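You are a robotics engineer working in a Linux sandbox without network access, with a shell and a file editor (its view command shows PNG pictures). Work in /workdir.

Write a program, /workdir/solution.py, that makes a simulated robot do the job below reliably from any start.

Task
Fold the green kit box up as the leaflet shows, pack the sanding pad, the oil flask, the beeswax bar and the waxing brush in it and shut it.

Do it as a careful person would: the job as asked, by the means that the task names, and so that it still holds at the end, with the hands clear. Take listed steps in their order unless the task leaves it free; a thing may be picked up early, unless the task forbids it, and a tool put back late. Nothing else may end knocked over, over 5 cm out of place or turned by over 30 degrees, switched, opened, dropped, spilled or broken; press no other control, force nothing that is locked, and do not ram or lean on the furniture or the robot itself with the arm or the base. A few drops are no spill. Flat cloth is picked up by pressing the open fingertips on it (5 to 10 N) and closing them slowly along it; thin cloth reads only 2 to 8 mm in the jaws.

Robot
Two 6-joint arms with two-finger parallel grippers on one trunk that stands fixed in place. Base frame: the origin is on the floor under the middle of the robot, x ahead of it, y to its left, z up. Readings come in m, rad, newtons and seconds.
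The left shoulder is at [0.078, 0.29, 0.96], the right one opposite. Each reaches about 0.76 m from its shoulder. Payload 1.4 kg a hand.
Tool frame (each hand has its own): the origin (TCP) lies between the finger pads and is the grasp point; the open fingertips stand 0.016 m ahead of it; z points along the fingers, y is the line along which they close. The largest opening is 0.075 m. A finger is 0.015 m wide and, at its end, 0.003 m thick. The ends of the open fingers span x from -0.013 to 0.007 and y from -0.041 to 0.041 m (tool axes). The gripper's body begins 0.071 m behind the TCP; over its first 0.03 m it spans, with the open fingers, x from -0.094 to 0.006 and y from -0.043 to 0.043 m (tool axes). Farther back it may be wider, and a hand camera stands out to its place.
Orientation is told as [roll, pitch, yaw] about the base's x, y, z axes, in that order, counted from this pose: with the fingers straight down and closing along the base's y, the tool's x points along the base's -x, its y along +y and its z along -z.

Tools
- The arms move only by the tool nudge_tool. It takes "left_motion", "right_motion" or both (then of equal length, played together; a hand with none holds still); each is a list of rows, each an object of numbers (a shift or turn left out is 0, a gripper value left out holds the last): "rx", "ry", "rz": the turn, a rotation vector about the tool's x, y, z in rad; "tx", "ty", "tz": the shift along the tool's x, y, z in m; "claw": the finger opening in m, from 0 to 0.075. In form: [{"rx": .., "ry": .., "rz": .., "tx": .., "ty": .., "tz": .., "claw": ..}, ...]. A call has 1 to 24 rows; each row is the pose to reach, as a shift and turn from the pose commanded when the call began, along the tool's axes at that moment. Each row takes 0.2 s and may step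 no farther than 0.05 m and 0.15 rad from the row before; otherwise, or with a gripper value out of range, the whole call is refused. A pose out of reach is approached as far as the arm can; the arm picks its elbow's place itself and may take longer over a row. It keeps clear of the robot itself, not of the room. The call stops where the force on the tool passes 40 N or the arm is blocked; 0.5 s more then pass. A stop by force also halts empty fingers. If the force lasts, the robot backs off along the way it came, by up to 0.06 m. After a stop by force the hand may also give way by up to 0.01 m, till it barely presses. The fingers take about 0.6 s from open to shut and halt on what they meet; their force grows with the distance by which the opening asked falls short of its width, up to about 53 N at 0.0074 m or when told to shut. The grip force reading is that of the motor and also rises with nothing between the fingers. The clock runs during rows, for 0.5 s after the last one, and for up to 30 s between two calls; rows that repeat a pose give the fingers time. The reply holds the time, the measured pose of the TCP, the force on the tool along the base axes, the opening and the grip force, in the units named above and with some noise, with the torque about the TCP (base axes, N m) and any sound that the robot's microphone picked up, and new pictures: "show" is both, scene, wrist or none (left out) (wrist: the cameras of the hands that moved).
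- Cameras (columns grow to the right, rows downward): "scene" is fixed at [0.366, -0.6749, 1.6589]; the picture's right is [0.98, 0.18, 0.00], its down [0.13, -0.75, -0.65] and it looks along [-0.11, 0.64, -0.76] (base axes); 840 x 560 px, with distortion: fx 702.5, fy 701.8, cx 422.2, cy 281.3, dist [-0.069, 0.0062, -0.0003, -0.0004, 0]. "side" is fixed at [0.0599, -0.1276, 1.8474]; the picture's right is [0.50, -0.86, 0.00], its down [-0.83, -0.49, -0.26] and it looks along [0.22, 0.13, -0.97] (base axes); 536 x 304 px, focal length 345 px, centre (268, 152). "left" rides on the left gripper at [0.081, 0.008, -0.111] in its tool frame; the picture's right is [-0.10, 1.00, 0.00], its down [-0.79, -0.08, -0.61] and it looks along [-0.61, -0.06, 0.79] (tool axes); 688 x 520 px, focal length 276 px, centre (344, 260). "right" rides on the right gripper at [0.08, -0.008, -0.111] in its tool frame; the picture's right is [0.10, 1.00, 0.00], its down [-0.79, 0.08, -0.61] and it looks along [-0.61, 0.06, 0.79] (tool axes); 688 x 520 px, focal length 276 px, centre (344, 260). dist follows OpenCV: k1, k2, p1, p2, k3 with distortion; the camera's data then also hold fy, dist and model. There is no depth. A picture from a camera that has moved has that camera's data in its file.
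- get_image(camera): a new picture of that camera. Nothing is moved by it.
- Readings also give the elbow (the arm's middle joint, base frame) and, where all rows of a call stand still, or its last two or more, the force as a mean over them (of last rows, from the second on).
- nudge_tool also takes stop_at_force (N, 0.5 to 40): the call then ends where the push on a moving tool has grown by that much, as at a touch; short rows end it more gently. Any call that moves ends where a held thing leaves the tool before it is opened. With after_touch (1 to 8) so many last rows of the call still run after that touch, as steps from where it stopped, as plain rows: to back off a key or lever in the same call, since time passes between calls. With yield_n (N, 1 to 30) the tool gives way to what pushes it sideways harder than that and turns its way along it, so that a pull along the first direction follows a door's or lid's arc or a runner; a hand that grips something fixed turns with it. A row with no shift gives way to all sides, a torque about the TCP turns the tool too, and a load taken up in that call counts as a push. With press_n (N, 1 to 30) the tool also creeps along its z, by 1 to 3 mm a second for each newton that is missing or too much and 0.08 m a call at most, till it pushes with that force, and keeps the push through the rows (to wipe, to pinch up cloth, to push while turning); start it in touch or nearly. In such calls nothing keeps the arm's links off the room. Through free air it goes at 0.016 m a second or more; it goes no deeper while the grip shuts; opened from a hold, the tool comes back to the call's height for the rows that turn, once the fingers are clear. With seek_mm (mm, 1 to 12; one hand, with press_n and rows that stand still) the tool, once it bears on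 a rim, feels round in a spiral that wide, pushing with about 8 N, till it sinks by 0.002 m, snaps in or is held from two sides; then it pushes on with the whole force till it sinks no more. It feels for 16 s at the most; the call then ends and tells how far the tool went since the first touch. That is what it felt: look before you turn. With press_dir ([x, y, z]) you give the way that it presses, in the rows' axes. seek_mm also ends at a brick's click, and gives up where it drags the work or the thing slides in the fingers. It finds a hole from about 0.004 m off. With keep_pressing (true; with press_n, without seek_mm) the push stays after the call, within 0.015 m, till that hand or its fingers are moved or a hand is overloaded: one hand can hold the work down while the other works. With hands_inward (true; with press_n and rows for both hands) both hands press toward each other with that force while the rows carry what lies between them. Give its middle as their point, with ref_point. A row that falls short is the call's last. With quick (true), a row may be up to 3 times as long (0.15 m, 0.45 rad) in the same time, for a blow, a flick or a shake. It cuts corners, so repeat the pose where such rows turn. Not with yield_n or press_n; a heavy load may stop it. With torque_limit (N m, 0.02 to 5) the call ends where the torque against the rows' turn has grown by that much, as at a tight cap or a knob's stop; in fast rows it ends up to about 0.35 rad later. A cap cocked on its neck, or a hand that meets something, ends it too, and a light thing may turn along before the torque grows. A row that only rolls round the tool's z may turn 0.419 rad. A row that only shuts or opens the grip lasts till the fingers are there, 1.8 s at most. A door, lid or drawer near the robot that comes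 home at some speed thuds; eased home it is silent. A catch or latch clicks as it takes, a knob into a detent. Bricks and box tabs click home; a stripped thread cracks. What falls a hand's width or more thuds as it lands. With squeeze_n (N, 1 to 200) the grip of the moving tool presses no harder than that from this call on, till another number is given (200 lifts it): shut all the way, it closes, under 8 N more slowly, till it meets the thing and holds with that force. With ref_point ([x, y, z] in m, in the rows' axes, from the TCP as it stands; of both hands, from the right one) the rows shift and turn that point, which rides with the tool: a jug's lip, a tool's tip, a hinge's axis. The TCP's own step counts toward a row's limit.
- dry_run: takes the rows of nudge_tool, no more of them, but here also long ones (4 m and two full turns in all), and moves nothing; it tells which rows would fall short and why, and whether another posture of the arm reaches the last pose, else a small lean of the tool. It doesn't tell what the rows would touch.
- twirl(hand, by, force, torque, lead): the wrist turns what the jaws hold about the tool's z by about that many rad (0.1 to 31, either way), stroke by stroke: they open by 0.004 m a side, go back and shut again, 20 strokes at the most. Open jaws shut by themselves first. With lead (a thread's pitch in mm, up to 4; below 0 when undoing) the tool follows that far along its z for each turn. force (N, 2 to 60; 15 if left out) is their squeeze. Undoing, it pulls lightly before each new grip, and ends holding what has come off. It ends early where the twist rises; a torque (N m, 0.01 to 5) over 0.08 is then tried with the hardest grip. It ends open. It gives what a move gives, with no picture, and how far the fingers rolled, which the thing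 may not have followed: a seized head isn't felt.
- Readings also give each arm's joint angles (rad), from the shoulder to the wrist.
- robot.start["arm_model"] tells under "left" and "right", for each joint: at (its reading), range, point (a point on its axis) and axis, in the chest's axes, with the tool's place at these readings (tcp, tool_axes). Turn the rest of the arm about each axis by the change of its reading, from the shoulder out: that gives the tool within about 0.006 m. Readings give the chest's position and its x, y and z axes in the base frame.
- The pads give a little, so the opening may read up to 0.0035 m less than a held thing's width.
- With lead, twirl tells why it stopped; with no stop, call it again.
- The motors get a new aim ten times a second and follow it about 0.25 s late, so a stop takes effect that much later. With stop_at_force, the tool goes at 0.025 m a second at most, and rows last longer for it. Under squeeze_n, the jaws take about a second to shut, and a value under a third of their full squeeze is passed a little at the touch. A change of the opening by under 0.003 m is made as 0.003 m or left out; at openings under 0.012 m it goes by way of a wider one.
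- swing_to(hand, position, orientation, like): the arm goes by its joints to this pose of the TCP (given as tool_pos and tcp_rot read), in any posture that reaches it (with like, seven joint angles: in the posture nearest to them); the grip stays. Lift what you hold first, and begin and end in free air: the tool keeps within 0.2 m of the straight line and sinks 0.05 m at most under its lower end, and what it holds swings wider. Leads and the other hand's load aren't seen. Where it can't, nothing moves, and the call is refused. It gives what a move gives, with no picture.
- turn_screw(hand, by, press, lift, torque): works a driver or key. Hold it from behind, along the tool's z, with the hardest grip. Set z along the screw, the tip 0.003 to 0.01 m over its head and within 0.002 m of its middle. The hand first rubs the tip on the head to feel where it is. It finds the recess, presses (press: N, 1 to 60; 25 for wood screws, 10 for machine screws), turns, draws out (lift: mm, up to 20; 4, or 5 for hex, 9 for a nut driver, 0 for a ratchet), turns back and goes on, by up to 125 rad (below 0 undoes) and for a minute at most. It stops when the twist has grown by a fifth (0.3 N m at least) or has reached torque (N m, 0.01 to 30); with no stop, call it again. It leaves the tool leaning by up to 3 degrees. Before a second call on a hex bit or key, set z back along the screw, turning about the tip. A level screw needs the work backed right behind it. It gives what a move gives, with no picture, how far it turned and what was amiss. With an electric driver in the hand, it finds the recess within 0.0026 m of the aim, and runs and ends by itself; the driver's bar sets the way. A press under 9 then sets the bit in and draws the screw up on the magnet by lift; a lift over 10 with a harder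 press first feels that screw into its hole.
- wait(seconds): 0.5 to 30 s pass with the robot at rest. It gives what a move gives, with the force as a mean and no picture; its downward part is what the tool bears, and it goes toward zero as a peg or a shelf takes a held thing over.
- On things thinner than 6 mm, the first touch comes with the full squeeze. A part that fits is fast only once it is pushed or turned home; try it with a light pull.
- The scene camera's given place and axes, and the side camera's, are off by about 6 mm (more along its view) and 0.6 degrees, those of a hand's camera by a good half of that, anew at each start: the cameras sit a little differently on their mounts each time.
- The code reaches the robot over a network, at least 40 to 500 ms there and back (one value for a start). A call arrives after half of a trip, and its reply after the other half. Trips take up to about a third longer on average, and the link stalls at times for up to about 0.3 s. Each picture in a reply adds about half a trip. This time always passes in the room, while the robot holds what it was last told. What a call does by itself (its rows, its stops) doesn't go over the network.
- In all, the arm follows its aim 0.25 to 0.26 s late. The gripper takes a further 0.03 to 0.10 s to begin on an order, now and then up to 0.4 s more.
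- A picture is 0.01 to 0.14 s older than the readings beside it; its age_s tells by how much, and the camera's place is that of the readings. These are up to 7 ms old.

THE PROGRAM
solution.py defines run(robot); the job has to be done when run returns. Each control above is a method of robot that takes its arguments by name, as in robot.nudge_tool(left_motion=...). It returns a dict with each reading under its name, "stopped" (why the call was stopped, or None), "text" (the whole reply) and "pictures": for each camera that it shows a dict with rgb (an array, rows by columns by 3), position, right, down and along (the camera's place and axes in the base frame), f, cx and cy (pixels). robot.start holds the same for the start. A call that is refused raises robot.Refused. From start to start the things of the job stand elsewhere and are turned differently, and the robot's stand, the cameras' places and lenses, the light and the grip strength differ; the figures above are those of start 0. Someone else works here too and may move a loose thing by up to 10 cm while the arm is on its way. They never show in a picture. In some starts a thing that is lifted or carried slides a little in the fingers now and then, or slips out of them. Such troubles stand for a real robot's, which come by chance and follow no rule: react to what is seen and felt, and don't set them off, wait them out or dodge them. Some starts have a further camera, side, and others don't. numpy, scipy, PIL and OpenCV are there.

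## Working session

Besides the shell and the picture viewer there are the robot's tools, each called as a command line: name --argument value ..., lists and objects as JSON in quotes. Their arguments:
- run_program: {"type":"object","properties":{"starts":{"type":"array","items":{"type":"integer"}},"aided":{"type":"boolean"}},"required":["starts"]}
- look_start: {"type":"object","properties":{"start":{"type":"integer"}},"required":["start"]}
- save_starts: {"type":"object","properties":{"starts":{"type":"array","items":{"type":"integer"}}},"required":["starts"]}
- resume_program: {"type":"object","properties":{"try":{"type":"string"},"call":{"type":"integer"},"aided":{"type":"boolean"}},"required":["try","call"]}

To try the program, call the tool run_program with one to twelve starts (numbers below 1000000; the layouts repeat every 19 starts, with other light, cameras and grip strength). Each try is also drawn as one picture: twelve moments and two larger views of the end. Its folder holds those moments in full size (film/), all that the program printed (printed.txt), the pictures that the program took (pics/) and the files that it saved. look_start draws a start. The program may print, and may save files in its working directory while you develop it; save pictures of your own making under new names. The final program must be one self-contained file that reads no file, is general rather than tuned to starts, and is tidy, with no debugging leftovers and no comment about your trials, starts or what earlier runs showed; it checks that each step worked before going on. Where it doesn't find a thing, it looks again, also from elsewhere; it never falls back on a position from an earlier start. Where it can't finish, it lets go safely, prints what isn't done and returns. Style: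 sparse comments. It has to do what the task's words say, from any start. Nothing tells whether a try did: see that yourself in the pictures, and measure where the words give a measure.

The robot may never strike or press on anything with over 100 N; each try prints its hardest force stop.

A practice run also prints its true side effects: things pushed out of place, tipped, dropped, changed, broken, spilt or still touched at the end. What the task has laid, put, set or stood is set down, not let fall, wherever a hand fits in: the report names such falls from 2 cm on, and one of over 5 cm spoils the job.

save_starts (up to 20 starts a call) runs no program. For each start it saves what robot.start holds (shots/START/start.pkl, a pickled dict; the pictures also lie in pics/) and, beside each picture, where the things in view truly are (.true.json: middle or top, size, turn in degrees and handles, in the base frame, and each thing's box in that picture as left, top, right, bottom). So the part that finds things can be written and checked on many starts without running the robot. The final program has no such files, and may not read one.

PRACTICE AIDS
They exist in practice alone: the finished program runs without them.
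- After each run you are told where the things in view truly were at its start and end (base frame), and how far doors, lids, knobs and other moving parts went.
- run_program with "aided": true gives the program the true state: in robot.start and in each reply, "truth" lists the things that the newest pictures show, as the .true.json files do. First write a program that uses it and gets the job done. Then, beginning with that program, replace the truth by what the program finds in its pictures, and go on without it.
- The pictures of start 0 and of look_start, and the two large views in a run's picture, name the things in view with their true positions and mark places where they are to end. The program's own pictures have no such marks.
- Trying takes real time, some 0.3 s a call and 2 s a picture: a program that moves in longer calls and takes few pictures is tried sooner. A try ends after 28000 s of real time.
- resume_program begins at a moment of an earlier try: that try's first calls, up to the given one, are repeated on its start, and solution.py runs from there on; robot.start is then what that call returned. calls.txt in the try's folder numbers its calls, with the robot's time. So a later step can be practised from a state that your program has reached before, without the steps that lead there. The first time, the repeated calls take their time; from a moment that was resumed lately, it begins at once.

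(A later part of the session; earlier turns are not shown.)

```bash
cd /workdir && cat src/fold.py
```

```text
# ---------------------------------------------------------------- folding
CREASE = 2.3  # N m per radian and metre of crease


def hand_axes(F, tilt, lean, roll, skew=0):
    """Pointing at a panel that lies flat in F, tilted over its crease and leaning along it; at roll 0 the jaws close across it."""
    return F[:3, :3] @ turn(EY, -tilt) @ turn(EZ, skew) @ turn(EX, -lean) @ turn(EZ, roll) @ tool(-EZ, x=EY)


def finger_points(claw, side):
    sides = (1, -1) if side == 0 else (side,)
    return np.vstack([(EDGES + [0, claw / 2, 0]) * [1, s, 1] for s in sides])


def against(box, name, R, along, overlap, side=0, back=0.0, flank=True):
    """The pose in which a finger of the shut hand (side 0: both) touches a panel's outer face, its tip that far from the free edge,
    and the place on the panel where it touches. With flank, a panel that has not come upright yet is met by the finger's flank on its edge.
    """
    F, panel = box.frames[name], PANELS[name]
    out, normal = F[:3, 0], F[:3, 2]
    edge = apply(F, (panel.length, along, -CARD / 2))
    if flank and normal[2] > 0:
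        tip, away = edge - EZ * min(overlap, edge[2] - TABLE - 0.003), np.cross(F[:3, 1], EZ)
    else:
        tip, away = edge - overlap * out, -normal
    T = at_point(R, tip, (0.002, 0, TIP_Z))
    p = (apply(T, finger_points(0, side)) - edge) @ F[:3, :3]
    depth = p[:, 2] / -(away @ normal)
    reach = p[:, 0] + depth * (away @ out)
    on = (reach < 0.001) & (p[:, 1] + along > panel.low[1]) & (p[:, 1] + along < panel.high[1])
    first = np.argmax(np.where(on, depth, -1 - reach))
    return shifted(T, away * (back + depth[first])), (panel.length + reach[first], along + p[first, 1])


def pushing(box, name, T, load):
    """A step that pushes a panel on, slanting toward its crease while it lies low so that its edge stays on the finger."""
    F = box.frames[name]
    return Step(T, 0.0, box=box, normal=F[:3, 2], load=load, slant=F[:3, 2] - F[:3, 0] * np.interp(F[2, 2], (0.2, 0.9), (0.1, 1.0)))


def hold_steps(box, option, force=20.0):
    name, spot, heading, lean, roll = option
    R = turn(EZ, heading) @ turn(EY, lean) @ turn(EZ, roll) @ DOWN
    own = (0.007 if R[2, 0] < 0 else -0.003, 0, TIP_Z)
    return [Step(at_point(R, apply(box.frames[name], (*spot, CARD / 2)), own), 0.0, -force * EZ, own)]


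def hold_options(hand, box, holds):
    options = []
    for rank, (name, spot) in enumerate(holds):
        way = BASES[hand] - apply(box.frames[name], (*spot, 0))
        home = deg(np.arctan2(way[1], way[0]))
        options += [(0.4 * rank + (swing / 60) ** 2 + ((lean - 38) / 16) ** 2 + (roll % 180 != 0) * 0.3, (name, spot, round(home + swing), lean, roll))
                    for swing, lean, roll in product(range(-80, 81, 20), (15, 28, 38, 46), range(0, 360, 45))]
    return options


def take_hold(rig, hand, step):
    rig.travel(hand, shifted(step.T, 0.012 * EZ), 0.0)
    rig.send({hand: [Step(step.T, 0.0, step.push * part, step.point) for part in (0, 0.2, 0.5, 0.8, 1)]}, rest=1)
    rig.holder, rig.holding = hand, step


def let_go(rig):
    if rig.holder:
        hand, step = rig.holder, rig.holding
        rig.holder = None
        rig.send({hand: [Step(step.T, 0.0, step.push * part, step.point) for part in (0.6, 0.3, 0)] + [Step(shifted(step.T, z * EZ)) for z in (0.01, 0.03)]})


def assign(rig, what, options, steps_of, holds):
    """Chooses which hand does a job and how, and has the other one hold the box down."""
    box, plans = rig.box, []
    if rig.holder and rig.held in holds:
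        hand = other(rig.holder)
        option, cost = rig.choose(hand, options, steps_of, rig.spheres(rig.holder))
        plans.append((cost - 3, hand, option, None))
    for hand in HANDS:
        ceiling = min([HOPELESS] + [plan[0] for plan in plans])
        option, cost = rig.choose(hand, options, steps_of, None, ceiling)
        if option is None:
            continue
        helper = other(hand)
        hold, _ = rig.choose(helper, hold_options(helper, box, holds), lambda o: hold_steps(box, o), rig.swept(hand, steps_of(option)), 400)
        if hold is None:
            continue
        steps = hold_steps(box, hold)
        option, cost = rig.choose(hand, options, steps_of, rig.swept(helper, steps))
        plans.append((cost + rig.cost(helper, steps, None) + 0.4 * holds.index(hold[:2]), hand, option, hold))
    cost, hand, option, hold = min(plans, key=lambda plan: plan[0], default=(0, None, None, None))
    if option is None:
        raise Trouble(f'no way to {what}')
    if hold:
        let_go(rig)
        step, = hold_steps(box, hold)
        if gaps_between(rig.spheres(hand), rig.swept(other(hand), [step])).min() < 0.08:
            rig.travel(hand, home_pose(hand))
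        take_hold(rig, other(hand), step)
        rig.held = hold[:2]
    rig.planned(hand, what, (option, hold), cost, lambda _: steps_of(option))
    return hand, option


def approach(rig, hand, pose_of, claw):
    """Travels to a pose close to the work, looks from there, and makes up for what that shows."""
    rig.travel(hand, pose_of(), claw)
    rig.sight.loosen(0.002)
    rig.look(hand)
    rig.follow(hand, [Step(pose_of())], limit=3)


def peel(rig, names, places, holds, down=12.0, squeeze=11.0):
    """Lifts a low panel's edge: one fingertip rests on the card inside the crease, the other pinches the edge up."""
    length = sum(PANELS[name].length for name in names)
    rest = sum(rig.box.angles[name] for name in names)
    inward = CREASE * PANELS[names[0]].width / len(names) / length

    def grip(option, angle, inside=min(0.016, 0.069 - length), pin=None):
        along, lean, roll, skew, _ = option
        H = rig.box.crease(names[0])
        span = np.array([inside + length * np.cos(rad(angle)) + 0.005 * (angle == 0), length * np.sin(rad(angle))])
        R = hand_axes(H, deg(np.arctan2(span[1], span[0])) - 3, lean, roll, skew)
        width = min(OPEN, np.linalg.norm(span) / np.cos(rad(skew)))
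        own = np.array([0.007 if R[2, 0] < -0.02 else -0.003, np.sign(-R[:, 1] @ H[:3, 0]) * width / 2, TIP_Z])
        pin = apply(H, (-inside, along, CARD / 2)) if pin is None else pin
        point = own * [1, np.interp(angle, (0, 6), (0.3, 1)), 1] + R[2] * span[1]
        push = -down * EZ - inward * H[:3, 0] * np.interp(angle, (0, 50), (1, 0.8))
        return Step(at_point(R, pin, own), width, push, point, rig.box.folded({name: (rest + angle) / len(names) for name in names})), own

    options = [(i * 0.2 + (lean / 25) ** 2 + (skew / 7) ** 2 + ((50 - top) / 12) ** 2, (along, lean, roll, skew, top))
               for (i, along), lean, roll, skew, top in product(enumerate(places), (0, 15, -15, 28, -28, 38, -38), (0, 180), (0, 10, -10, 18, -18), (50, 43, 36, 29))]
    hand, option = assign(rig, 'lift the ' + names[-1], options, lambda o: [grip(o, angle)[0] for angle in (0, o[-1])], holds)
    arm, top = rig.arms[hand], option[-1]
    approach(rig, hand, lambda: shifted(grip(option, 0)[0].T, (0.012 + length * np.sin(rad(rest))) * EZ), grip(option, 0)[0].claw)
    start, own = grip(option, 0)
    rig.follow(hand, [Step(shifted(start.T, z * EZ)) for z in (0.005, 0.003)], limit=3)
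    rig.send({hand: [Step(start.T, None, -part * down * EZ, start.point) for part in (0.15, 0.4, 0.7, 1)] + [start]}, rest=1)
    rig.trace(hand, start); rig.snap(hand)
    rig.send({hand: [Step(start.T, 0.0, start.push, start.point)]}, squeeze_n=squeeze)
    rig.trace(hand, start); rig.snap(hand)
    pin = apply(arm.pose, own * [1, arm.width / start.claw, 1])
    pin[2] = TABLE + CARD
    inside = max(0.0, arm.width * np.cos(rad(option[3])) - length + 0.002)
    for angles in np.array_split(np.linspace(0, top, top // 3)[1:], 2):
        steps = [grip(option, angle, inside, pin)[0] for angle in angles]
        rig.send({hand: [Step(step.T, None, step.push, step.point) for step in steps]})
        rig.trace(hand, steps[-1]); rig.snap(hand)
        if arm.width < length - 0.012:
            break
    last = steps[-1]
    rig.send({hand: [Step(last.T, OPEN, -0.6 * down * EZ, own)] * 2}, squeeze_n=200)
    rig.ease(hand, [Step(last.T, None, -0.3 * down * EZ, own), Step(last.T), Step(shifted(last.T, 0.015 * EZ))])
    rig.sight.expect({name: kept_angle((rest + angles[-1] - 4) / len(names)) for name in names}, 6)
    rig.snap(hand, 'scene')


def overhang(R, F):
    """How far the shut fingers' flank that faces the crease hangs over."""
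    p = finger_points(0, 0) @ R.T
    low, high = p[p[:, 2] < p[:, 2].min() + 0.005], p[p[:, 2] < p[:, 2].min() + 0.025]
    return deg(np.arctan2((low @ F[:3, 0]).min() - (high @ F[:3, 0]).min(), 0.02))


def fold_over(rig, name, top, places, holds):
    """Pushes a raised panel over with the shut fingers, then lets it spring back to what it keeps."""
    panel = PANELS[name]
    H, rest = rig.box.crease(name), rig.box.angles[name]
    deep = 0.38 * panel.length
    first = min(deep, panel.length * np.sin(rad(rest)) - 0.003)

    def push(option, angle, back=0.0):
        along, tilt, lean, roll = option
        now = rig.box.folded({name: angle})
        overlap = np.interp(angle, (55, 90), (first, deep))
        T, _ = against(now, name, hand_axes(H, tilt, lean, roll), along, overlap, back=back)
        moment = CREASE * panel.width * rad(angle - max(rest, kept_angle(angle)))
        return pushing(now, name, T, moment / (panel.length - overlap * (angle > 85)))

    hang = {pose: overhang(hand_axes(H, *pose), H) for pose in product((-25, -15, -5, 5, 15, 25), (0, 15, -15, 30, -30, 42, -42), range(0, 360, 45))}
    options = [(i * 0.2 + (max(0, h + 5) / 12) ** 2 + (pose[0] / 30) ** 2 + (pose[1] / 30) ** 2 + (pose[2] % 90 != 0) * 0.3, (along, *pose))
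               for i, along in enumerate(places) for pose, h in hang.items() if h < 45]
    hand, option = assign(rig, 'fold the ' + name, options, lambda o: [push(o, rest, 0.008), push(o, 80), push(o, top)], holds)
    approach(rig, hand, lambda: shifted(push(option, rest, 0.008).T, 0.008 * EZ), 0.0)
    rig.follow(hand, [Step(push(option, rest, 0.006).T)] * 2, limit=3)
    angles = np.linspace(rest, top, int((top - rest) / 9) + 2)
    rig.follow(hand, [push(option, angle, -0.002 * (angle < 45)) for angle in angles] + [push(option, top)])
    kept = kept_angle(top)
    rig.ease(hand, [push(option, angle) for angle in np.linspace(top, kept - 10, 12)] + [push(option, kept - 10, 0.006)], rows=8)
    rig.sight.expect({name: kept}, 6)


def fold_ear(rig, name, holds, top=157):
    """One finger sweeps the ear in, the other backs the side wall, and the jaws close the fold."""
    rest, upward = rig.box.angles[name], np.sign(rig.box.crease(name)[2, 1])

    def touch(option, angle, back=0.0):
        tilts, lean, side = option
        wall = rig.box.frames[PANELS[name].parent]
        tilt = rad(np.interp(angle, (20, 110), tilts))
        R = tool(-wall[:3, 0] * np.cos(tilt) - wall[:3, 2] * np.sin(tilt), y=side * wall[:3, 2]) @ turn(EY, lean)
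        overlap = np.interp(angle, (80, 150), (0.016, 0.026))
        return against(rig.box.folded({name: angle}), name, R, -0.009 * upward, overlap, side, back, flank=False)

    def push(option, angle, back=0.0):
        T, side, wall = touch(option, angle, back)[0], option[2], rig.box.frames[PANELS[name].parent]
        behind = (apply(T, finger_points(0, -side)[::4]) - wall[:3, 3]) @ wall[:3, :3]
        claw = np.clip(behind[behind[:, 0] < 0.053, 2].max() + CARD / 2 + np.interp(angle, (90, 130), (0.006, 0)), 0, OPEN) if angle > 15 else 0.0
        return Step(T @ frame(p=(0, -side * claw / 2, 0)), claw, box=rig.box.folded({name: angle}))

    def tipping(option, angle):
        """A touch high up and near the crease would tip the side wall instead of turning the ear."""
        out, along = touch(option, angle)[1]
        return (0.027 + upward * along) / max(out, 0.005) * np.cos(rad(angle))

    options = [((first / 25) ** 2 + (last / 8) ** 2 + (lean / 25) ** 2 + sum((tipping(option, angle) / 0.9) ** 4 for angle in (25, 50)), option)
               for first, last, lean, side in product((-10, 0, 15, 30), (0, 8, 16), (0, 12, -12, 24, -24, 34, -34), (1, -1))
               for option in [((first, last), lean, side)]]
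    hand, option = assign(rig, 'fold the ' + name, options, lambda o: [push(o, rest, 0.012), push(o, 50), push(o, 100), push(o, top)], holds)
    approach(rig, hand, lambda: push(option, rest, 0.012).T, 0.0)
    angles = np.linspace(rest, top, int((top - rest) / 15) + 2)
    rig.follow(hand, [push(option, angle) for angle in angles] + [push(option, top)], limit=6)
    kept = kept_angle(top)
    rig.ease(hand, [push(option, angle) for angle in np.linspace(top, kept - 8, 10)])
    rig.sight.expect({name: kept}, 6)


FRONT = ('front wall', 'wall top', 'inner wall')


def roll_front(rig, holds):
    """Pushes the front wall up by its inner wall, rolls that over the ears and pinches its tabs home."""
    box = rig.box
    H = box.crease('front wall')
    rest = sum(box.angles[name] for name in FRONT)
    first = min(0.012, apply(box.frames['inner wall'], (0.052, 0, -CARD / 2))[2] - TABLE - 0.003)

    # how far the three creases are bent in all, and of that the front wall and the wall top
    path = np.array([(rest, box.angles['front wall'], box.angles['wall top']), (86, 16, 14), (100, 38, 10), (136, 74, 10), (180, 79, 12), (215, 84, 16), (245, 88, 33), (266, 90, 53)])

    def state(total):
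        wall, top = (np.interp(total, path[:, 0], path[:, i]) for i in (1, 2))
        return rig.box.folded({'front wall': wall, 'wall top': top, 'inner wall': total - wall - top})

    def push(option, total, back=0.0):
        along, tilt, lean, roll, steep = option
        now = state(total)
        R = hand_axes(H, np.interp(total, (50, 135, 185, 225, 270), (tilt, -steep, -steep, -8, 8)), lean, roll)
        side = np.sign(-R[:, 1] @ H[:3, 0])
        T, _ = against(now, 'inner wall', R, along, np.interp(total, (55, 90), (first, 0.012)), side, back, flank=total < 90)
        claw = np.interp(total, (100, 135), (0, 0.058))
        if total > 140:
            claw = min(0.058, trailing_gap(now, T, side) + np.interp(total, (175, 200), (0.005, 0)))
        wall = now.frames['front wall']
        force = -wall[:3, 0] * np.interp(total, (rest, 45, 86, 100, 136, 155, 200, 270), (0, 5, 4.5, 3, 3, 5.5, 6, 2)) + wall[:3, 2] * np.interp(total, (86, 100, 136, 155), (0, 1.5, 1.5, 0))
        return Step(T @ frame(p=(0, -side * claw / 2, 0)), claw, force, (0, side * claw / 2, TIP_Z), now)

    def trailing_gap(now, T, side):
        F = now.frames['front wall']
        p = (apply(T, finger_points(0, -side)) - F[:3, 3]) @ F[:3, :3]
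        way = -side * T[:3, 1] @ F[:3, :3]
        gap = (p[:, 2] + CARD / 2) / -way[2]
        reach = p[:, 0] + gap * way[0]
        return max(0.0, gap[reach < max(0.0545, reach.min() + 0.001)].max())

    options = [((along / 0.02) ** 2 + ((tilt + 15) / 12) ** 2 + (lean / 18) ** 2 + ((28 - steep) / 8) ** 2, (along, tilt, lean, roll, steep))
               for along, tilt, lean, roll, steep in product((0, 0.015, -0.015), (-15, -5, 5, 15), (0, 12, -12, 24, -24), (0, 180), (28, 20))]
    hand, option = assign(rig, 'fold the front wall', options, lambda o: [push(o, rest, 0.008)] + [push(o, total) for total in (100, 139, 180, 220, 266)], holds)
    approach(rig, hand, lambda: shifted(push(option, rest, 0.008).T, 0.008 * EZ), 0.0)
    rig.follow(hand, [Step(push(option, rest, 0.006).T)] * 2, limit=3)
    totals = np.r_[np.linspace(rest, 86, 9), 90, 95, np.arange(100, 136, 9), np.arange(136, 267, 10)]
    rig.follow(hand, [push(option, total, -0.002 * (total < 45)) for total in totals], limit=5)
    rig.sight.expect({name: 90 for name in PANELS if 'side' in name or 'front ear' in name or name in FRONT}, 1)
    rig.mark('rolled')
    seat_tabs(rig, hand)


HEEL = np.array([-0.085, 0, -0.071])


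def seat_tabs(rig, hand, lean=24, force=25):
    """With the double wall between the jaws, the hand leans till its heel bears on the wall's top, and presses."""
    arm, H = rig.arms[hand], rig.box.crease('front wall')
    back = -H[:3, 1] * np.sign(H[:3, 1] @ arm.goal[:3, 0])
    R = tool(-EZ, x=-back) @ turn(EY, lean)
    T = at_point(R, apply(H, (-0.0035, 0, 0.058)) + 0.05 * back, HEEL)
    say('heel z', apply(T, HEEL)[2] - TABLE, 'tip', tip_of(T)[2] - TABLE, 'reach', rig.reach_cost(hand, T), rig.room_cost(hand, Step(T, 0.012), arm.joints_for(T)[0], rig.spheres(other(hand))), {k: round(v * 1000) for k, v in rig.tight.items()})
    rig.ease(hand, [Step(P, 0.014) for P in line(arm.pose, T, 0.01, 0.06)])
    rig.trace(hand, Step(T, point=HEEL)); rig.snap(hand, other(hand), 'scene')
    for k in range(3):
        rig.send({hand: [Step(T, 0.012, -force * part * EZ, HEEL) for part in (0.25, 0.5, 0.75, 1)[3 * (k > 0):]]}, rest=1)
        rig.trace(hand, Step(T, point=HEEL))
        T = shifted(T, EZ * min(0, (apply(arm.pose, HEEL) - apply(T, HEEL))[2]))
    rig.snap(hand, other(hand), 'scene')
    rig.send({hand: [Step(T, 0.0, -force * EZ, HEEL)]}, rest=3)
    rig.trace(hand, Step(T, point=HEEL))
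    rig.send({hand: [Step(T, 0.03, -force * part * EZ, HEEL) for part in (1, 1, 0.6, 0.3, 0)] + [Step(shifted(T, 0.01 * EZ))]})
    rig.trace(hand, Step(T, point=HEEL))
```

```bash
cd /workdir && cat src/eye.py src/survey.py
```

```text
# ---------------------------------------------------------------- pictures
GREEN = 0.09


def cam_pose(data):
    u, _, v = np.linalg.svd(np.c_[data['right'], data['down'], data['along']])
    return frame(u @ v, data['position'])


class Picture:
    def __init__(self, camera, data):
        self.camera = camera
        self.focal = np.array([data['f'], data.get('fy', data['f'])])
        self.centre = np.array([data['cx'], data['cy']]) - 0.5
        self.dist = np.array(data.get('dist', np.zeros(5)), float)
        self.rgb = cv2.GaussianBlur(np.asarray(data['rgb'], np.float32), (0, 0), 0.7)
        red, green, blue = self.rgb.transpose(2, 0, 1)
        self.green = (green - np.maximum(red, 0.85 * blue)) / (cv2.GaussianBlur(green + red, (0, 0), 5) + 10)
        self.clear = np.ones(self.green.shape, np.float32)

    def project(self, C, pts):
        q = (np.asarray(pts) - C[:3, 3]) @ C[:3, :3]
        x, y = (q[:, :2] / np.maximum(q[:, 2:], 1e-3)).T
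        r2, k = np.minimum(x * x + y * y, 2.0), self.dist
        scale = 1 + k[0] * r2 + k[1] * r2 * r2
        return np.c_[x * scale + 2 * k[2] * x * y + k[3] * (r2 + 2 * x * x), y * scale + k[2] * (r2 + 2 * y * y) + 2 * k[3] * x * y] * self.focal + self.centre

    def on_plane(self, C, uv, z):
        flat = cv2.undistortPoints(((np.asarray(uv, float) - self.centre) / self.focal).reshape(-1, 1, 2), np.eye(3), self.dist)[:, 0]
        rays = np.c_[flat, np.ones(len(flat))] @ C[:3, :3].T
        return C[:3, 3] + rays * ((z - C[2, 3]) / np.minimum(rays[:, 2], -1e-6))[:, None]

    def hide(self, C, spheres, margin):
        depth = (spheres[:, :3] - C[:3, 3]) @ C[:3, 2]
        reach = np.linalg.norm(spheres[:, :3] - C[:3, 3], axis=1)
        for uv, r, d, far in zip(self.project(C, spheres[:, :3]), spheres[:, 3] + margin, depth, reach):
            if d > max(1.2 * r, 0.4 * far):
                cv2.circle(self.clear, tuple(int(a) for a in uv), int(self.focal[0] * r * far / d / np.sqrt(d * d - r * r)) + 1, 0, -1)


def sample(image, uv, outside=0.0):
    return map_coordinates(image, [uv[..., 1], uv[..., 0]], order=1, cval=outside)


# ---------------------------------------------------------------- the box's edges in a picture
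NAMES = list(PANELS)
SLOTS = [np.array([(32 * s, 65.5), (32 * s, 69.8), (68.3 * s, 69.8), (68.3 * s, 65.5)]) / 1000 for s in (1, -1)]


def within(outline, point):
    return cv2.pointPolygonTest(np.float32(outline[:, :2]), (float(point[0]), float(point[1])), False) >= 0


def cut_edges():
    """Points along the card's cut edges, their outward directions (both in their panel's frame) and their panels."""
    flats = [apply(panel.flat, panel.outline) for panel in PANELS.values()]
    found = []
    for index, outline in list(enumerate(flats)) + [(0, np.c_[slot, np.full(4, CARD / 2)]) for slot in SLOTS]:
        own, hole = inv(PANELS[NAMES[index]].flat), outline is not flats[index]
        for a, b in zip(outline, np.roll(outline, -1, 0)):
            length = np.linalg.norm(b - a)
            out = np.cross(b - a, EZ) / length
            out *= -1 if within(outline, (a + b) / 2 + 0.0005 * out) != hole else 1
            for t in np.linspace(0.004, length - 0.004, int(length / 0.006)):
                p = a + (b - a) * t / length
                tab = NAMES[index] == 'inner wall' and out[1] > 0.9 and 0.031 < abs(p[0]) < 0.069
                if hole or not (tab or any(within(flat, p + 0.0012 * out) for flat in flats)):
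                    found.append((apply(own, p), own[:3, :3] @ out, index))
    return map(np.array, zip(*found))


def lineage(name):
    return [] if name is None else lineage(PANELS[name].parent) + [name]


EDGE_AT, EDGE_OUT, EDGE_PANEL = cut_edges()
CARRIES = np.array([[hinge in lineage(name) for hinge in NAMES[1:]] for name in NAMES])
HULLS = [ConvexHull(panel.outline[:, :2]).equations for panel in PANELS.values()]


def first_hit(box, eye, pts, owner):
    """How far along the rays to the points (1: at the point) they meet a panel other than their own."""
    hit = np.full(len(pts), np.inf)
    for index, F in enumerate(box.frames.values()):
        start, rays = (eye - F[:3, 3]) @ F[:3, :3], (pts - eye) @ F[:3, :3]
        t = (np.sign(start[2]) * CARD / 3 - start[2]) / (rays[:, 2] + 1e-12)
        inside = ((start[:2] + t[:, None] * rays[:, :2]) @ HULLS[index][:, :2].T + HULLS[index][:, 2]).max(1) < 0
        hit = np.where(inside & (t > 0) & (owner != index), np.minimum(hit, t), hit)
    return hit


def visible_edges(picture, C, box, panels=None):
    """Where green card should end in the picture: the points, their pixels, the outward directions there, and their panels."""
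    pick = np.isin(EDGE_PANEL, [NAMES.index(name) for name in panels or NAMES])
    owner, eye = EDGE_PANEL[pick], C[:3, 3]
    F = np.array(list(box.frames.values()))[owner]
    pts = np.einsum('nij,nj->ni', F[:, :3, :3], EDGE_AT[pick]) + F[:, :3, 3]
    out = np.einsum('nij,nj->ni', F[:, :3, :3], EDGE_OUT[pick])
    face = F[:, :3, 2] * np.sign(((eye - pts) * F[:, :3, 2]).sum(1))[:, None]
    pts += face * CARD / 2
    uv = picture.project(C, pts)
    along = picture.project(C, pts + 0.001 * np.cross(out, face)) - uv
    across = np.c_[along[:, 1], -along[:, 0]] / (np.linalg.norm(along, axis=1)[:, None] + 1e-9)
    per_mm = ((picture.project(C, pts + 0.001 * out) - uv) * across).sum(1)
    across *= np.sign(per_mm)[:, None]
    cut = ((picture.project(C, pts - CARD * face) - uv) * across).sum(1)
    step = out * np.minimum(0.002 / (np.abs(per_mm) + 1e-9), 0.01)[:, None]
    seen = (first_hit(box, eye, pts - step, owner) > 1) & (np.abs(per_mm) > 0.2) & (np.linalg.norm(along, axis=1) > 0.15)
    seen &= (first_hit(box, eye, pts + step, owner) > np.where(cut > 1.3, 1, 99)) & ((pts - eye) @ C[:3, 2] > 0.03)
    seen &= (sample(picture.clear, uv + 4 * across) > 0.99) & (sample(picture.clear, uv - 4 * across) > 0.99)
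    return pts[seen], uv[seen], across[seen], owner[seen]


def find_edges(picture, uv, across, reach):
    """The offset from each pixel, within its reach, at which the green ends; NaN where it doesn't."""
    offsets = np.arange(-int(np.max(reach, initial=0)) - 2.5, int(np.max(reach, initial=0)) + 3, 0.5)
    at = uv[:, None] + offsets[:, None] * across[:, None]
    green = sample(picture.green, at)
    drop = (green[:, :-4] - green[:, 4:]) * (green[:, :-4] > GREEN / 2) * (green[:, 4:] < 0.7 * green[:, :-4]) * (sample(picture.clear, at[:, 4:]) > 0.99)
    share = np.abs(offsets[2:-2]) / (np.reshape(reach, (-1, 1)) + 0.5)
    best = np.clip((np.minimum(drop, 0.12 + 0.1 * drop) * (1 - 0.5 * share) * (share <= 1)).argmax(1), 3, len(offsets) - 8)
    rows = np.arange(len(uv))[:, None]
    peak = (green[:, :-4] - green[:, 4:])[rows, best[:, None] + np.arange(-3, 4)].clip(1e-3) ** 3
    offset = offsets[2:-2][best] + peak @ np.arange(-1.5, 2, 0.5) / peak.sum(1)
    return np.where(drop[rows[:, 0], best] > 0.05, offset, np.nan)


def edge_slopes(picture, C, box, pts, across, owner):
    """How the edges shift in the picture with the camera's pose, the box's pose and its folds."""
    q = (pts - C[:3, 3]) @ C[:3, :3]
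    own = np.c_[across, -(across * q[:, :2]).sum(1) / q[:, 2]] * picture.focal[0] / q[:, 2:]
    world = own @ C[:3, :3].T
    F = np.array(list(box.frames.values()))[1:]
    folds = -np.einsum('nhi,hi->nh', np.cross(pts[:, None] - F[:, :3, 3], world[:, None]), F[:, :3, 1]) * CARRIES[owner] * rad(1)
    return np.c_[np.cross(own, q), -own, world[:, :2], np.cross(pts - box.pose[:3, 3], world)[:, 2], folds]


def fingertip(picture, uv):
    """The pixel of a fingertip that stands out against the green near uv, or None."""
    zoom, half = 4, 16
    grid = np.stack(np.meshgrid(*2 * [np.arange(-half, half, 1 / zoom)]), -1) + uv
    green = sample(picture.green, grid)
    around = np.median(green[:6 * zoom])
    count, parts = cv2.connectedComponents(np.uint8(green < (around + np.percentile(green[-3 * zoom:], 10)) / 2))
    if around < GREEN or count != 2 or not parts[-1].any() or parts[0].any() or parts[:half * zoom, [0, -1]].any():
        return None
    top = parts.any(1).argmax()
    return np.array([grid[top:top + 2 * zoom][parts[top:top + 2 * zoom] > 0][:, 0].mean(), grid[top, 0, 1]])


def twist(v):
    return frame(expm(v[:3]), v[3:6])


def box_at(v):
    return Box(frame(expm(EZ * v[2]), (v[0], v[1], TABLE)), zip(NAMES, np.r_[0, v[3:]]))


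class Sight:
    """One running estimate of both arms' calibration, the fixed cameras' mounts, and the box's pose and folds."""
    PARTS = {'left': slice(0, 22), 'right': slice(22, 44), 'scene': slice(44, 50), 'side': slice(50, 56)}
    BOX = 56

    def __init__(self, arms, pictures):
        self.arms = arms
        self.mounts = {name: cam_pose(data) for name, data in pictures.items() if name not in HANDS}
        self.x = np.r_[PRIOR_MEAN, PRIOR_MEAN, np.zeros(12 + 2 + len(NAMES))]
        self.cov = np.diag(np.r_[PRIOR_SD, PRIOR_SD, ([0.008] * 3 + [0.006, 0.006, 0.012]) * 2, 0.02, 0.02, 0.06, np.full(len(NAMES) - 1, 0.1)] ** 2)
        self.known = None, None
        for hand in HANDS:
            arms[hand].x = self.x[self.PARTS[hand]]

    @property
    def box(self):
        if not np.array_equal(self.known[0], self.x[self.BOX:]):
            self.known = self.x[self.BOX:].copy(), box_at(self.x[self.BOX:])
        return self.known[1]

    def expect(self, angles, doubt=3.0):
        for name, angle in angles.items():
            i = self.BOX + 2 + NAMES.index(name)
            self.x[i], self.cov[i], self.cov[:, i] = angle, 0, 0
            self.cov[i, i] = doubt ** 2

    def loosen(self, shift):
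        self.cov[self.BOX:self.BOX + 3, self.BOX:self.BOX + 3] += np.diag([1, 1, 50]) * shift ** 2

    def drift(self, hand):
        """A new posture brings errors of its own."""
        i = self.PARTS[hand].start + np.arange(10, 16)
        self.cov[i, i] += np.repeat([0.0006, 0.0005], 3) ** 2

    def camera(self, name, x=None):
        x = (self.x if x is None else x)[self.PARTS[name]]
        if name not in HANDS:
            return self.mounts[name] @ twist(x)
        arm = self.arms[name]
        return arm.true_pose(arm.q, arm.lag, x) @ arm.camera_mount(x)

    def slopes(self, name, measure):
        base = measure(self.x)
        out = np.zeros((len(base), len(self.x)))
        for i in np.arange(len(self.x))[self.PARTS[name]]:
            out[:, i] = (measure(self.x + 1e-5 * (np.arange(len(self.x)) == i)) - base) / 1e-5
        return out

    def prepare(self, name, data):
        picture, C = Picture(name, data), self.camera(name)
        for hand, arm in self.arms.items():
            spheres = arm_spheres(hand, arm.pose, arm.width, arm.q)
            picture.hide(C, spheres[SETBACK < 0.1] if hand == name else spheres, 0.005 if hand == name else 0.015)
        picture.shake = 0.05
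        if name in HANDS:
            picture.clear[345:, 140:580] = 0
            picture.shake = 0.4 + 0.4 * np.linalg.norm(self.arms[name].strain)
        return picture

    def see_fingers(self, picture):
        arm = self.arms[picture.camera]
        for side in (1, -1) if arm.width > 0.03 else (0,) if arm.width < 0.001 else ():
            def pixel(x):
                return picture.project(arm.camera_mount(x[self.PARTS[arm.hand]]), [APEX + [0, side * (arm.width / 2 + APEX_Y), 0]])[0]
            uv = fingertip(picture, pixel(self.x))
            if uv is not None:
                H, miss = self.slopes(arm.hand, pixel), uv - pixel(self.x)
                weight = np.linalg.inv(H @ self.cov @ H.T + np.eye(2))
                if miss @ weight @ miss < 14:
                    self.x += self.cov @ H.T @ weight @ miss
                    self.cov -= self.cov @ H.T @ weight @ H @ self.cov

    def fit(self, picture, panels=None, commit=True):
        """Lays the box's edges onto the picture; where most of them are found there, the estimate takes that up."""
        C0 = self.camera(picture.camera)

        def offset(x):
            D = inv(C0) @ self.camera(picture.camera, x)
            return np.r_[logm(D[:3, :3]), D[:3, 3]]
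        H = np.vstack([self.slopes(picture.camera, offset), np.eye(len(self.x))[self.BOX:]])
        prior = H @ self.cov @ H.T
        prior[:6, :6] += np.diag(np.repeat([0.004, 0.001], 3) * picture.shake) ** 2
        z, info = np.zeros(len(H)), np.linalg.inv(prior)
        for scale in 3 * 0.62 ** np.arange(8):
            C, box = C0 @ twist(z), box_at(self.x[self.BOX:] + z[6:])
            pts, uv, across, owner = visible_edges(picture, C, box, panels)
            if len(pts) < 15:
                return 0.0
            J = edge_slopes(picture, C, box, pts, across, owner)
            reach = np.clip(scale * np.sqrt(((J @ prior) * J).sum(1)), 3, 60)
            miss = find_edges(picture, uv, across, reach)
            ok = np.isfinite(miss)
            noise = 1.0 + 0.0005 * picture.focal[0] / ((pts[ok] - C[:3, 3]) @ C[:3, 2])
            goal = miss[ok] + J[ok] @ z
            for width in (0.6, 0.3, 0.2):
                weight = 1 / (noise ** 2 + (0.3 * reach[ok]) ** 2) / (1 + ((goal - J[ok] @ z) / (width * reach[ok] + 0.5 * noise)) ** 2) ** 2
                cov = np.linalg.inv(info + (J[ok].T * weight) @ J[ok])
                z = cov @ (J[ok].T * weight) @ goal
        found = (np.abs(goal - J[ok] @ z) < noise).sum() / len(pts)
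        self.last = (C0 @ twist(z), box_at(self.x[self.BOX:] + z[6:]), len(pts), z @ info @ z)
        if found > 0.6 and commit:
            gain = self.cov @ H.T @ info
            self.x += gain @ z
            self.cov -= gain @ (prior - cov) @ gain.T
            self.cov = (self.cov + self.cov.T) / 2
        return found

    def locate(self, pictures):
        """Searches the whole table for the box, folded as it is thought to be."""
        cell, pad = 0.005, 70
        xs, ys = np.arange(-pad, 110 + pad) * cell + 0.15, np.arange(-pad, 170 + pad) * cell - 0.3
        box = self.box.moved(np.eye(4))
        pts = np.vstack([apply(box.frames[name], [(x, y, 0) for x in np.arange(p.low[0] + 0.004, p.high[0], 0.02) for y in np.arange(p.low[1] + 0.004, p.high[1], 0.02)
                                                 if within(p.outline, (x, y))]) for name, p in PANELS.items()])
        level = np.round(pts[:, 2] / 0.015).astype(int)
        layers = {}
        for k in set(level):
            grid = np.stack(np.meshgrid(xs, ys, [TABLE + CARD + 0.015 * k], indexing='ij'), -1).reshape(-1, 3)
            votes = [sample(np.clip(picture.green / GREEN - 1, -1, 0.5) * picture.clear, picture.project(C, grid)) * (0.4 if picture.camera in HANDS else 1)
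                     for picture, C in pictures]
            layers[k] = sum(votes).reshape(len(xs), len(ys))
        best = (-np.inf,)
        for yaw in rad(np.arange(0, 360, 3)):
            cells = np.round(pts @ expm(EZ * yaw).T / cell).astype(int) + pad
            score = sum(layers[k][i:i + 110, j:j + 170] for k, (i, j, _) in zip(level, cells))
            i, j = np.unravel_index(score.argmax(), score.shape)
            best = max(best, (score[i, j], xs[pad + i], ys[pad + j], yaw))
        self.x[self.BOX:self.BOX + 3] = best[1:]
        self.loosen(0.012)


APEX, APEX_Y = np.array([0.004, 0, TIP_Z]), 0.0024


# ---------------------------------------------------------------- getting to know the place
def find_box(rig, pictures):
    sight = rig.sight
    sight.locate([(picture, sight.camera(picture.camera)) for picture in pictures])
    return max([sight.fit(picture) for picture in sorted(pictures, key=lambda picture: picture.camera in HANDS)])


def find_leaflet(rig, pictures):
    """The pose of the leaflet, from the line along which table turns into paper; None if that isn't seen."""
    cell, length = 0.004, 105
    near = rig.box.pose[0, 3] + 0.05
    grid = np.stack(np.meshgrid(np.arange(0, 0.3, cell), np.arange(-0.45, 0.45, cell), [0], indexing='ij'), -1)[:, :, 0]
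    best = (0.08, None)
    for yaw in range(-12, 13):
        F = frame(turn(EZ, yaw), (near, rig.box.pose[1, 3], TABLE))
        votes, weights = 0, 0.2
        for picture in pictures:
            uv = picture.project(rig.sight.camera(picture.camera), apply(F, grid.reshape(-1, 3))).reshape(*grid.shape[:2], 2)
            red, green, blue = (sample(picture.rgb[..., i], uv) + 5 for i in range(3))
            pale, clear = blue / np.maximum(red, green), sample(picture.clear, uv)
            weight = clear[4:] * clear[:-4] * (1 if picture.camera == 'scene' else 0.3)
            votes += weight * np.clip(np.minimum(np.log(blue[4:] / blue[:-4]), 2 * (pale[4:] - pale[:-4])), -0.1, 0.3)
            weights += weight
        score = cv2.blur(votes / weights, (length, 3), borderType=cv2.BORDER_CONSTANT) * (1 - grid[2:-2, :, 0])
        i, j = np.unravel_index(score.argmax(), score.shape)
        if score[i, j] > best[0]:
            best = score[i, j], frame(turn(EZ, yaw) @ turn(EY, 33), apply(F, grid[i + 2, j]))
    return best[1]


def viewing(hand, target, option):
    swing, lean, roll, distance = option
    way = BASES[hand] - target
    R = turn(EZ, deg(np.arctan2(way[1], way[0])) + swing) @ turn(EY, lean) @ turn(EZ, 180 - swing + roll) @ DOWN
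    return at_point(R, target, (-0.01, 0, distance))


def calibrate(rig, hand):
    """The hand looks at the blank in several postures, which shows how far its readings are off."""
    s = 1 if hand == 'left' else -1
    for spot, wish in (((0, -0.03), (0, 0, 0)), ((0, -0.08), (-50 * s, 35, -70 * s)), ((0, -0.03), (0, 35, 0)), ((0, 0), (55 * s, 35, 80 * s)), ((0, -0.03), (0, 12, 95 * s))):
        target = apply(rig.box.pose, (*spot, 0))
        options = [(((np.array(change) / (25, 10, 25, 0.03)) ** 2).sum(), np.r_[wish, 0.11] + change)
                   for change in product((0, 25, -25), (0, 10, 20), (0, 25, -25), (0, 0.04))]
        option, _ = rig.choose(hand, options, lambda o: [Step(viewing(hand, target, o), OPEN)], rig.spheres(other(hand)), 12, True)
        if option is not None:
            rig.travel(hand, viewing(hand, target, option), OPEN)
            rig.look(hand)
```

```bash
cd /workdir && cat src/dev.py src/p1.py src/p2.py; cat sheet.py; cat tmp/ed.py; ls start0/pics; ls shots | head -30
```

```text
import pickle, base64, zlib, time
np.set_printoptions(precision=1, suppress=True, linewidth=170)
LOG = None
def say(*a): print(*a, file=LOG, flush=True) if LOG else print(*a)
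def short(n): return ''.join(w[0] for w in n.split()) if ' ' in n else n[:2]
EDGE = {(372, 185): .165}
class Spy:
    def __init__(self, robot, g): self.robot, self.g, self.start, self.Refused = robot, g, robot.start, robot.Refused; self.cmd = {h: g.arms[h].cmd for h in HANDS}
    def get_image(self, **k): r = self.robot.get_image(**k); self.g.seen(r); return r
    def wait(self, **k): r = self.robot.wait(**k); self.g.seen(r); return r
    def swing_to(self, **k):
        r = self.robot.swing_to(**k); self.g.seen(r); h = k['hand']; say('  SWING', h, r['stopped'])
        self.cmd[h] = read_pose({h + '_tool_pos': k['position'], h + '_tcp_rot': k['orientation']}, h); return r
    def nudge_tool(self, **k):
        rows = {h: [(self.cmd[h] @ frame(expm([w['r' + c] for c in 'xyz']), [w['t' + c] for c in 'xyz']), w.get('claw')) for w in k[h + '_motion']] for h in HANDS if h + '_motion' in k}
        r = self.robot.nudge_tool(**k); self.g.seen(r)
        for h in rows: self.cmd[h] = read_pose(r, h) if r['stopped'] else rows[h][-1][0]
        self.g.record.append(dict(call=self.g.calls, rows=rows, opt={a: b for a, b in k.items() if 'motion' not in a}, reply={a: b for a, b in r.items() if a != 'pictures'}))
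        if r['stopped']:
            self.cmd = {h: read_pose(r, h) for h in HANDS}
            say('  STOPPED', r['stopped'])
            for h in rows: say('  STOP call', self.g.calls, h, 'rows', len(rows[h]), 'q', deg(ik(h, read_pose(r, h))[0]), 'last', deg(ik(h, rows[h][-1][0])[0]))
        return r
def dump(g):
    d = {k: v for k, v in g.__dict__.items() if k not in ('robot', 'reply', 'arms', 'sight', 'holding', 'log', 'record')}
    s = g.holding
    d.update(arm_dicts={h: dict(a.__dict__) for h, a in g.arms.items()}, sight_dict={k: v for k, v in g.sight.__dict__.items() if k not in ('arms', 'known', 'last')}, hold_state=s and (s.T, s.claw, s.push, s.point))
    return pickle.dumps(d)
def restore(g, data):
    g.__dict__.update(pickle.loads(data))
    g.arms = {h: Arm.__new__(Arm) for h in HANDS}; g.sight = Sight.__new__(Sight)
    g.sight.__dict__.update(g.__dict__.pop('sight_dict'), arms=g.arms, known=(None, None))
    for h, d in g.__dict__.pop('arm_dicts').items(): g.arms[h].__dict__.update(d, x=g.sight.x[Sight.PARTS[h]])
    s = g.__dict__.pop('hold_state'); g.holding = s and Step(*s)
    return g
class DevRig(Rig):
    parts = 1; verbose = True; blind = False
    def __init__(self, robot, state=None):
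        self.calls = 0; self.true = dict.fromkeys(PANELS, 0.0); self.things = {}; self.log = []
        if state: restore(self, zlib.decompress(base64.b64decode(state))); self.sounds = []; self.reply = robot.start
        else: Rig.__init__(self, robot)
        self.record = []; self.robot = Spy(robot, self)
        self.calls -= 1; self.seen(robot.start)
    def mark(self, name):
        open(f'ck_{name}_{self.calls}.txt', 'w').write(base64.b64encode(zlib.compress(dump(self))).decode())
        say('MARK', name, self.calls, 't', self.time, self.status())
    def seen(self, r):
        self.calls += 1; self.time = r.get('time', getattr(self, 'time', 0))
        if 'click' in r['text'] or 'thud' in r['text']: say('  SOUND', [l for l in r['text'].split('\n') if 'click' in l or 'thud' in l])
        for x in r.get('truth') or []:
            if 'now' in x: self.true[x['name'][14:].replace('lid wing', 'wing').replace('lid flap', 'flap')] = x['now']
            else: self.things[x['name']] = x
    def true_pose(self):
        b = self.things['green kit box']
        return frame(turn(EZ, b['yaw'] + 180), (*b['centre'][:2], TABLE))
    def peek(self):
        self.sight.expect({k: v for k, v in self.true.items() if k != 'base'}, 1.0)
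        if self.blind: B = self.true_pose(); self.sight.x[56:59] = B[0, 3], B[1, 3], np.arctan2(B[1, 0], B[0, 0])
    def status(self):
        if 'green kit box' not in self.things: return ''
        b = self.things['green kit box']
        return ' '.join(f'{short(k)}={v:.0f}' for k, v in self.true.items() if abs(v) > 1.5) + f" | {b['centre'][0]:.3f} {b['centre'][1]:.3f} {b['yaw']:.0f}" + (f" tilt {b['tilt']}" if b['tilt'] else '')
    def belief(self):
        b = self.box
        return ' '.join(f'{short(k)}={v:.0f}' for k, v in b.angles.items() if abs(v) > 1.5) + f" | {b.pose[0, 3]:.3f} {b.pose[1, 3]:.3f} {deg(wrap(self.sight.x[58] + np.pi)):.0f}"
    def trace(self, h, s):
        if self.verbose:
            a = self.arms[h]; B = self.box.pose[:3, :3]
            want = ' '.join(f'{short(k)}:{v:.0f}' for k, v in s.box.angles.items() if abs(v - self.box.angles[k]) > 2) if s.box else ''
            say(f'   {self.calls} {h[0]} {want} err', (apply(a.pose, s.point) - apply(s.T, s.point)) @ B * 1000, 'load', a.load(a.spring - a.q) @ B, f'w {a.width * 1000:.0f}/{-1 if s.claw is None else s.claw * 1000:.0f} g {a.grip:.0f}', self.status())
    def held_state(self):
        if self.holder:
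            a = self.arms[self.holder]; say('   holder', self.holder, 'tip err', (apply(a.pose, self.holding.point) - apply(self.holding.T, self.holding.point)) * 1000, 'load', a.load(a.spring - a.q), 'F', a.force)
    def planned(self, hand, what, option, cost, steps_of):
        tight = {}; reach = 0; self.held_state()
        for s in steps_of(option):
            c, q = self.reach_cost(hand, s.T); reach = max(reach, c); self.room_cost(hand, s, q, self.spheres(other(hand)))
            for k, v in self.tight.items(): tight[k] = min(v, tight.get(k, 1))
        say(f'{hand[0]} {what}', str(option).replace('np.float64', ''), f'cost {cost:.1f} reach {reach:.1f}', {k: round(v * 1000) for k, v in tight.items() if v < 0})
    def pictures(self, *cams):
        if self.blind: return []
        out = Rig.pictures(self, *cams)
        for i, p in enumerate(out): self.log.append(dict(cam=p.camera, call=self.calls - len(out) + 1 + i, state=zlib.compress(dump(self))))
        return out
    def look(self, *cams):
        if self.blind: self.peek(); return 1.0
        tips = {h: apply(inv(self.box.pose), tip_of(self.arms[h].pose)) for h in cams if h in HANDS}
        f = Rig.look(self, *cams)
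        say(f'  {self.calls} look', *cams, f'{f:.2f}', *[(apply(inv(self.box.pose), tip_of(self.arms[h].pose)) - t) * 1000 for h, t in tips.items()], self.belief(), ' TRUE', self.status())
        return f
    def snap(self, *cams): self.pictures(*cams)
def run(robot):
    global LOG
    LOG = open('log.txt', 'w')
    g = DevRig(robot, STATE)
    try: play(g)
    except Trouble as e: say('TROUBLE', e); print('TROUBLE', e)
    finally:
        say('END', g.calls, g.time, g.status())
        pickle.dump(g.log, open('log.pkl', 'wb')); pickle.dump((g.record, {h: a.__dict__ for h, a in g.arms.items()}), open('record.pkl', 'wb'))
STATE = None

BASE=[('base',s) for s in ((0,-0.03),(0,0.03),(0,-0.05),(0,0.05),(0,0))]
def opening(g):
    if not g.blind:
        P=[g.sight.prepare(c,d) for c,d in g.robot.start['pictures'].items()]
        say('found', find_box(g,P), g.belief(), g.status()); g.leaflet=find_leaflet(g,P)
    for h in HANDS: g.travel(h, home_pose(h))
    g.look('scene','side')
    for h in HANDS: calibrate(g,h); g.travel(h, home_pose(h))
    g.mark('cal')
def until(g,done,op,*a,n=4):
    for k in range(n):
        if done(): return
        try: op(g,*a)
        except Setback as e: say('SETBACK',e); g.sight.loosen(0.01)
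        g.snap('scene',*[h for h in HANDS if h!=g.holder]); g.peek(); say('=>',g.status())
    if not done(): raise Trouble('gave up')
def sides(g):
    for name in sorted(('right side','left side'), key=lambda n: -g.box.frames[n][0,3]):
        until(g,lambda: g.box.angles[name]>14, peel,[name],[0,0.03,-0.03,0.055,-0.055],BASE)
        until(g,lambda: g.box.angles[name]>70, fold_over,name,155,[0,0.03,-0.03,0.05,-0.05],BASE,n=2)
    g.mark('sides')
def ears(g,end,holds=BASE):
    for name in (f'right {end} ear',f'left {end} ear'): until(g,lambda: g.box.angles[name]>72, fold_ear,name,holds,n=2)
    g.mark(end+'ears')
def front(g):
    until(g,lambda: sum(g.box.angles[n] for n in FRONT)>12, peel,['wall top','inner wall'],[0,0.012,-0.012],BASE)
    g.mark('peeled')
    until(g,lambda: g.box.angles['inner wall']>85, roll_front,BASE,n=1)
    g.mark('tray')
def play(g):
    opening(g); sides(g); ears(g,'front'); front(g)
def crush(rig,name):
    panel=PANELS[name]; H=rig.box.crease(name); rest=rig.box.angles[name]
    def push(option,angle,back=0.0,force=0.0):
        along,tilt,lean,roll=option; now=rig.box.folded({name:angle})
        T,_=against(now,name,hand_axes(H,tilt,lean,roll),along,0.011,back=back,flank=False)
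        n=now.frames[name][:3,2]
        return Step(T,0.0,min(force,5)*n-max(0,force-5)*(EZ+0.15*H[:3,0]),box=now)
    options=[((pose[0]/30)**2+(pose[1]/30)**2+(pose[2]%90!=0)*0.3,(0,*pose)) for pose in product((-25,-15,-5,5,15),(0,15,-15,30,-30),range(0,360,45))]
    hand,option=assign(rig,'crush',options,lambda o:[push(o,rest,0.008),push(o,110),push(o,150,0,20)],BASE)
    approach(rig,hand,lambda:push(option,rest,0.008).T,0.0)
    for force,top,wait in ((6,135,0),(10,140,0),(14,144,0),(18,148,0),(22,152,0),(27,156,0),(27,156,15)):
        rig.send({hand:[push(option,a,0,np.interp(a,(rest,135),(0,4.5))) for a in np.arange(rest,135,8)]+[push(option,top,0,f) for f in np.linspace(4.5,force,4)]},rest=2)
        if wait: rig.note(rig.robot.wait(seconds=wait))
        rig.trace(hand,push(option,top))
        rig.send({hand:[push(option,top,0,f) for f in np.linspace(force,4,4)]+[push(option,a,0,np.interp(a,(rest,135),(0,3))) for a in np.arange(135,rest-8,-8)]+[push(option,rest,0.008)]})
        say('  kept',force,rig.status())
def play(g):
    crush(g,'left side')
import sys,glob,cv2,numpy as np
# usage: sheet.py run pattern cols scale [x0 y0 x1 y1] [from to]
run,pat,cols,sc=sys.argv[1],sys.argv[2],int(sys.argv[3]),float(sys.argv[4])
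run=sorted(glob.glob(f'/workdir/runs/{run}*'))[0]
fs=[]
for p in pat.split(','): fs+=sorted(glob.glob(f'{run}/{p}.png'))
a=list(map(int,sys.argv[5:]))
if len(a) in (2,6): fs=fs[a[-2]:a[-1]]
ims=[]
for f in fs:
    im=cv2.imread(f)
    if len(a)>=4: im=im[a[1]:a[3],a[0]:a[2]]
    im=cv2.resize(im,None,fx=sc,fy=sc,interpolation=cv2.INTER_AREA if sc<1 else cv2.INTER_CUBIC)
    im=(255*(im/255.)**0.8).astype('u1')
    cv2.putText(im,f.split('/')[-1][:-4],(3,14),0,0.5,(0,255,255),1)
    ims.append(im)
H=max(i.shape[0] for i in ims);W=max(i.shape[1] for i in ims)
ims=[cv2.copyMakeBorder(i,0,H-i.shape[0],0,W-i.shape[1],0) for i in ims]
while len(ims)%cols: ims.append(np.zeros_like(ims[0]))
cv2.imwrite('/workdir/tmp/a.png',np.vstack([np.hstack(ims[k:k+cols]) for k in range(0,len(ims),cols)]))
print(len(fs))
def sub(f,a,b,n=1):
    f='/workdir/'+f; s=open(f).read(); assert a in s,(f,a); open(f,'w').write(s.replace(a,b) if n==0 else s.replace(a,b,n))
def cut(f,a,b,new):
    f='/workdir/'+f; s=open(f).read(); i=s.index(a); j=s.index(b,i) if b else len(s); open(f,'w').write(s[:i]+new+s[j:])
000_left.json
000_left.png
000_right.json
000_right.png
000_scene.json
000_scene.png
000_side.json
000_side.png
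0
1
10
11
12
13
14
15
16
17
18
2
3
4
5
6
7
8
9
```

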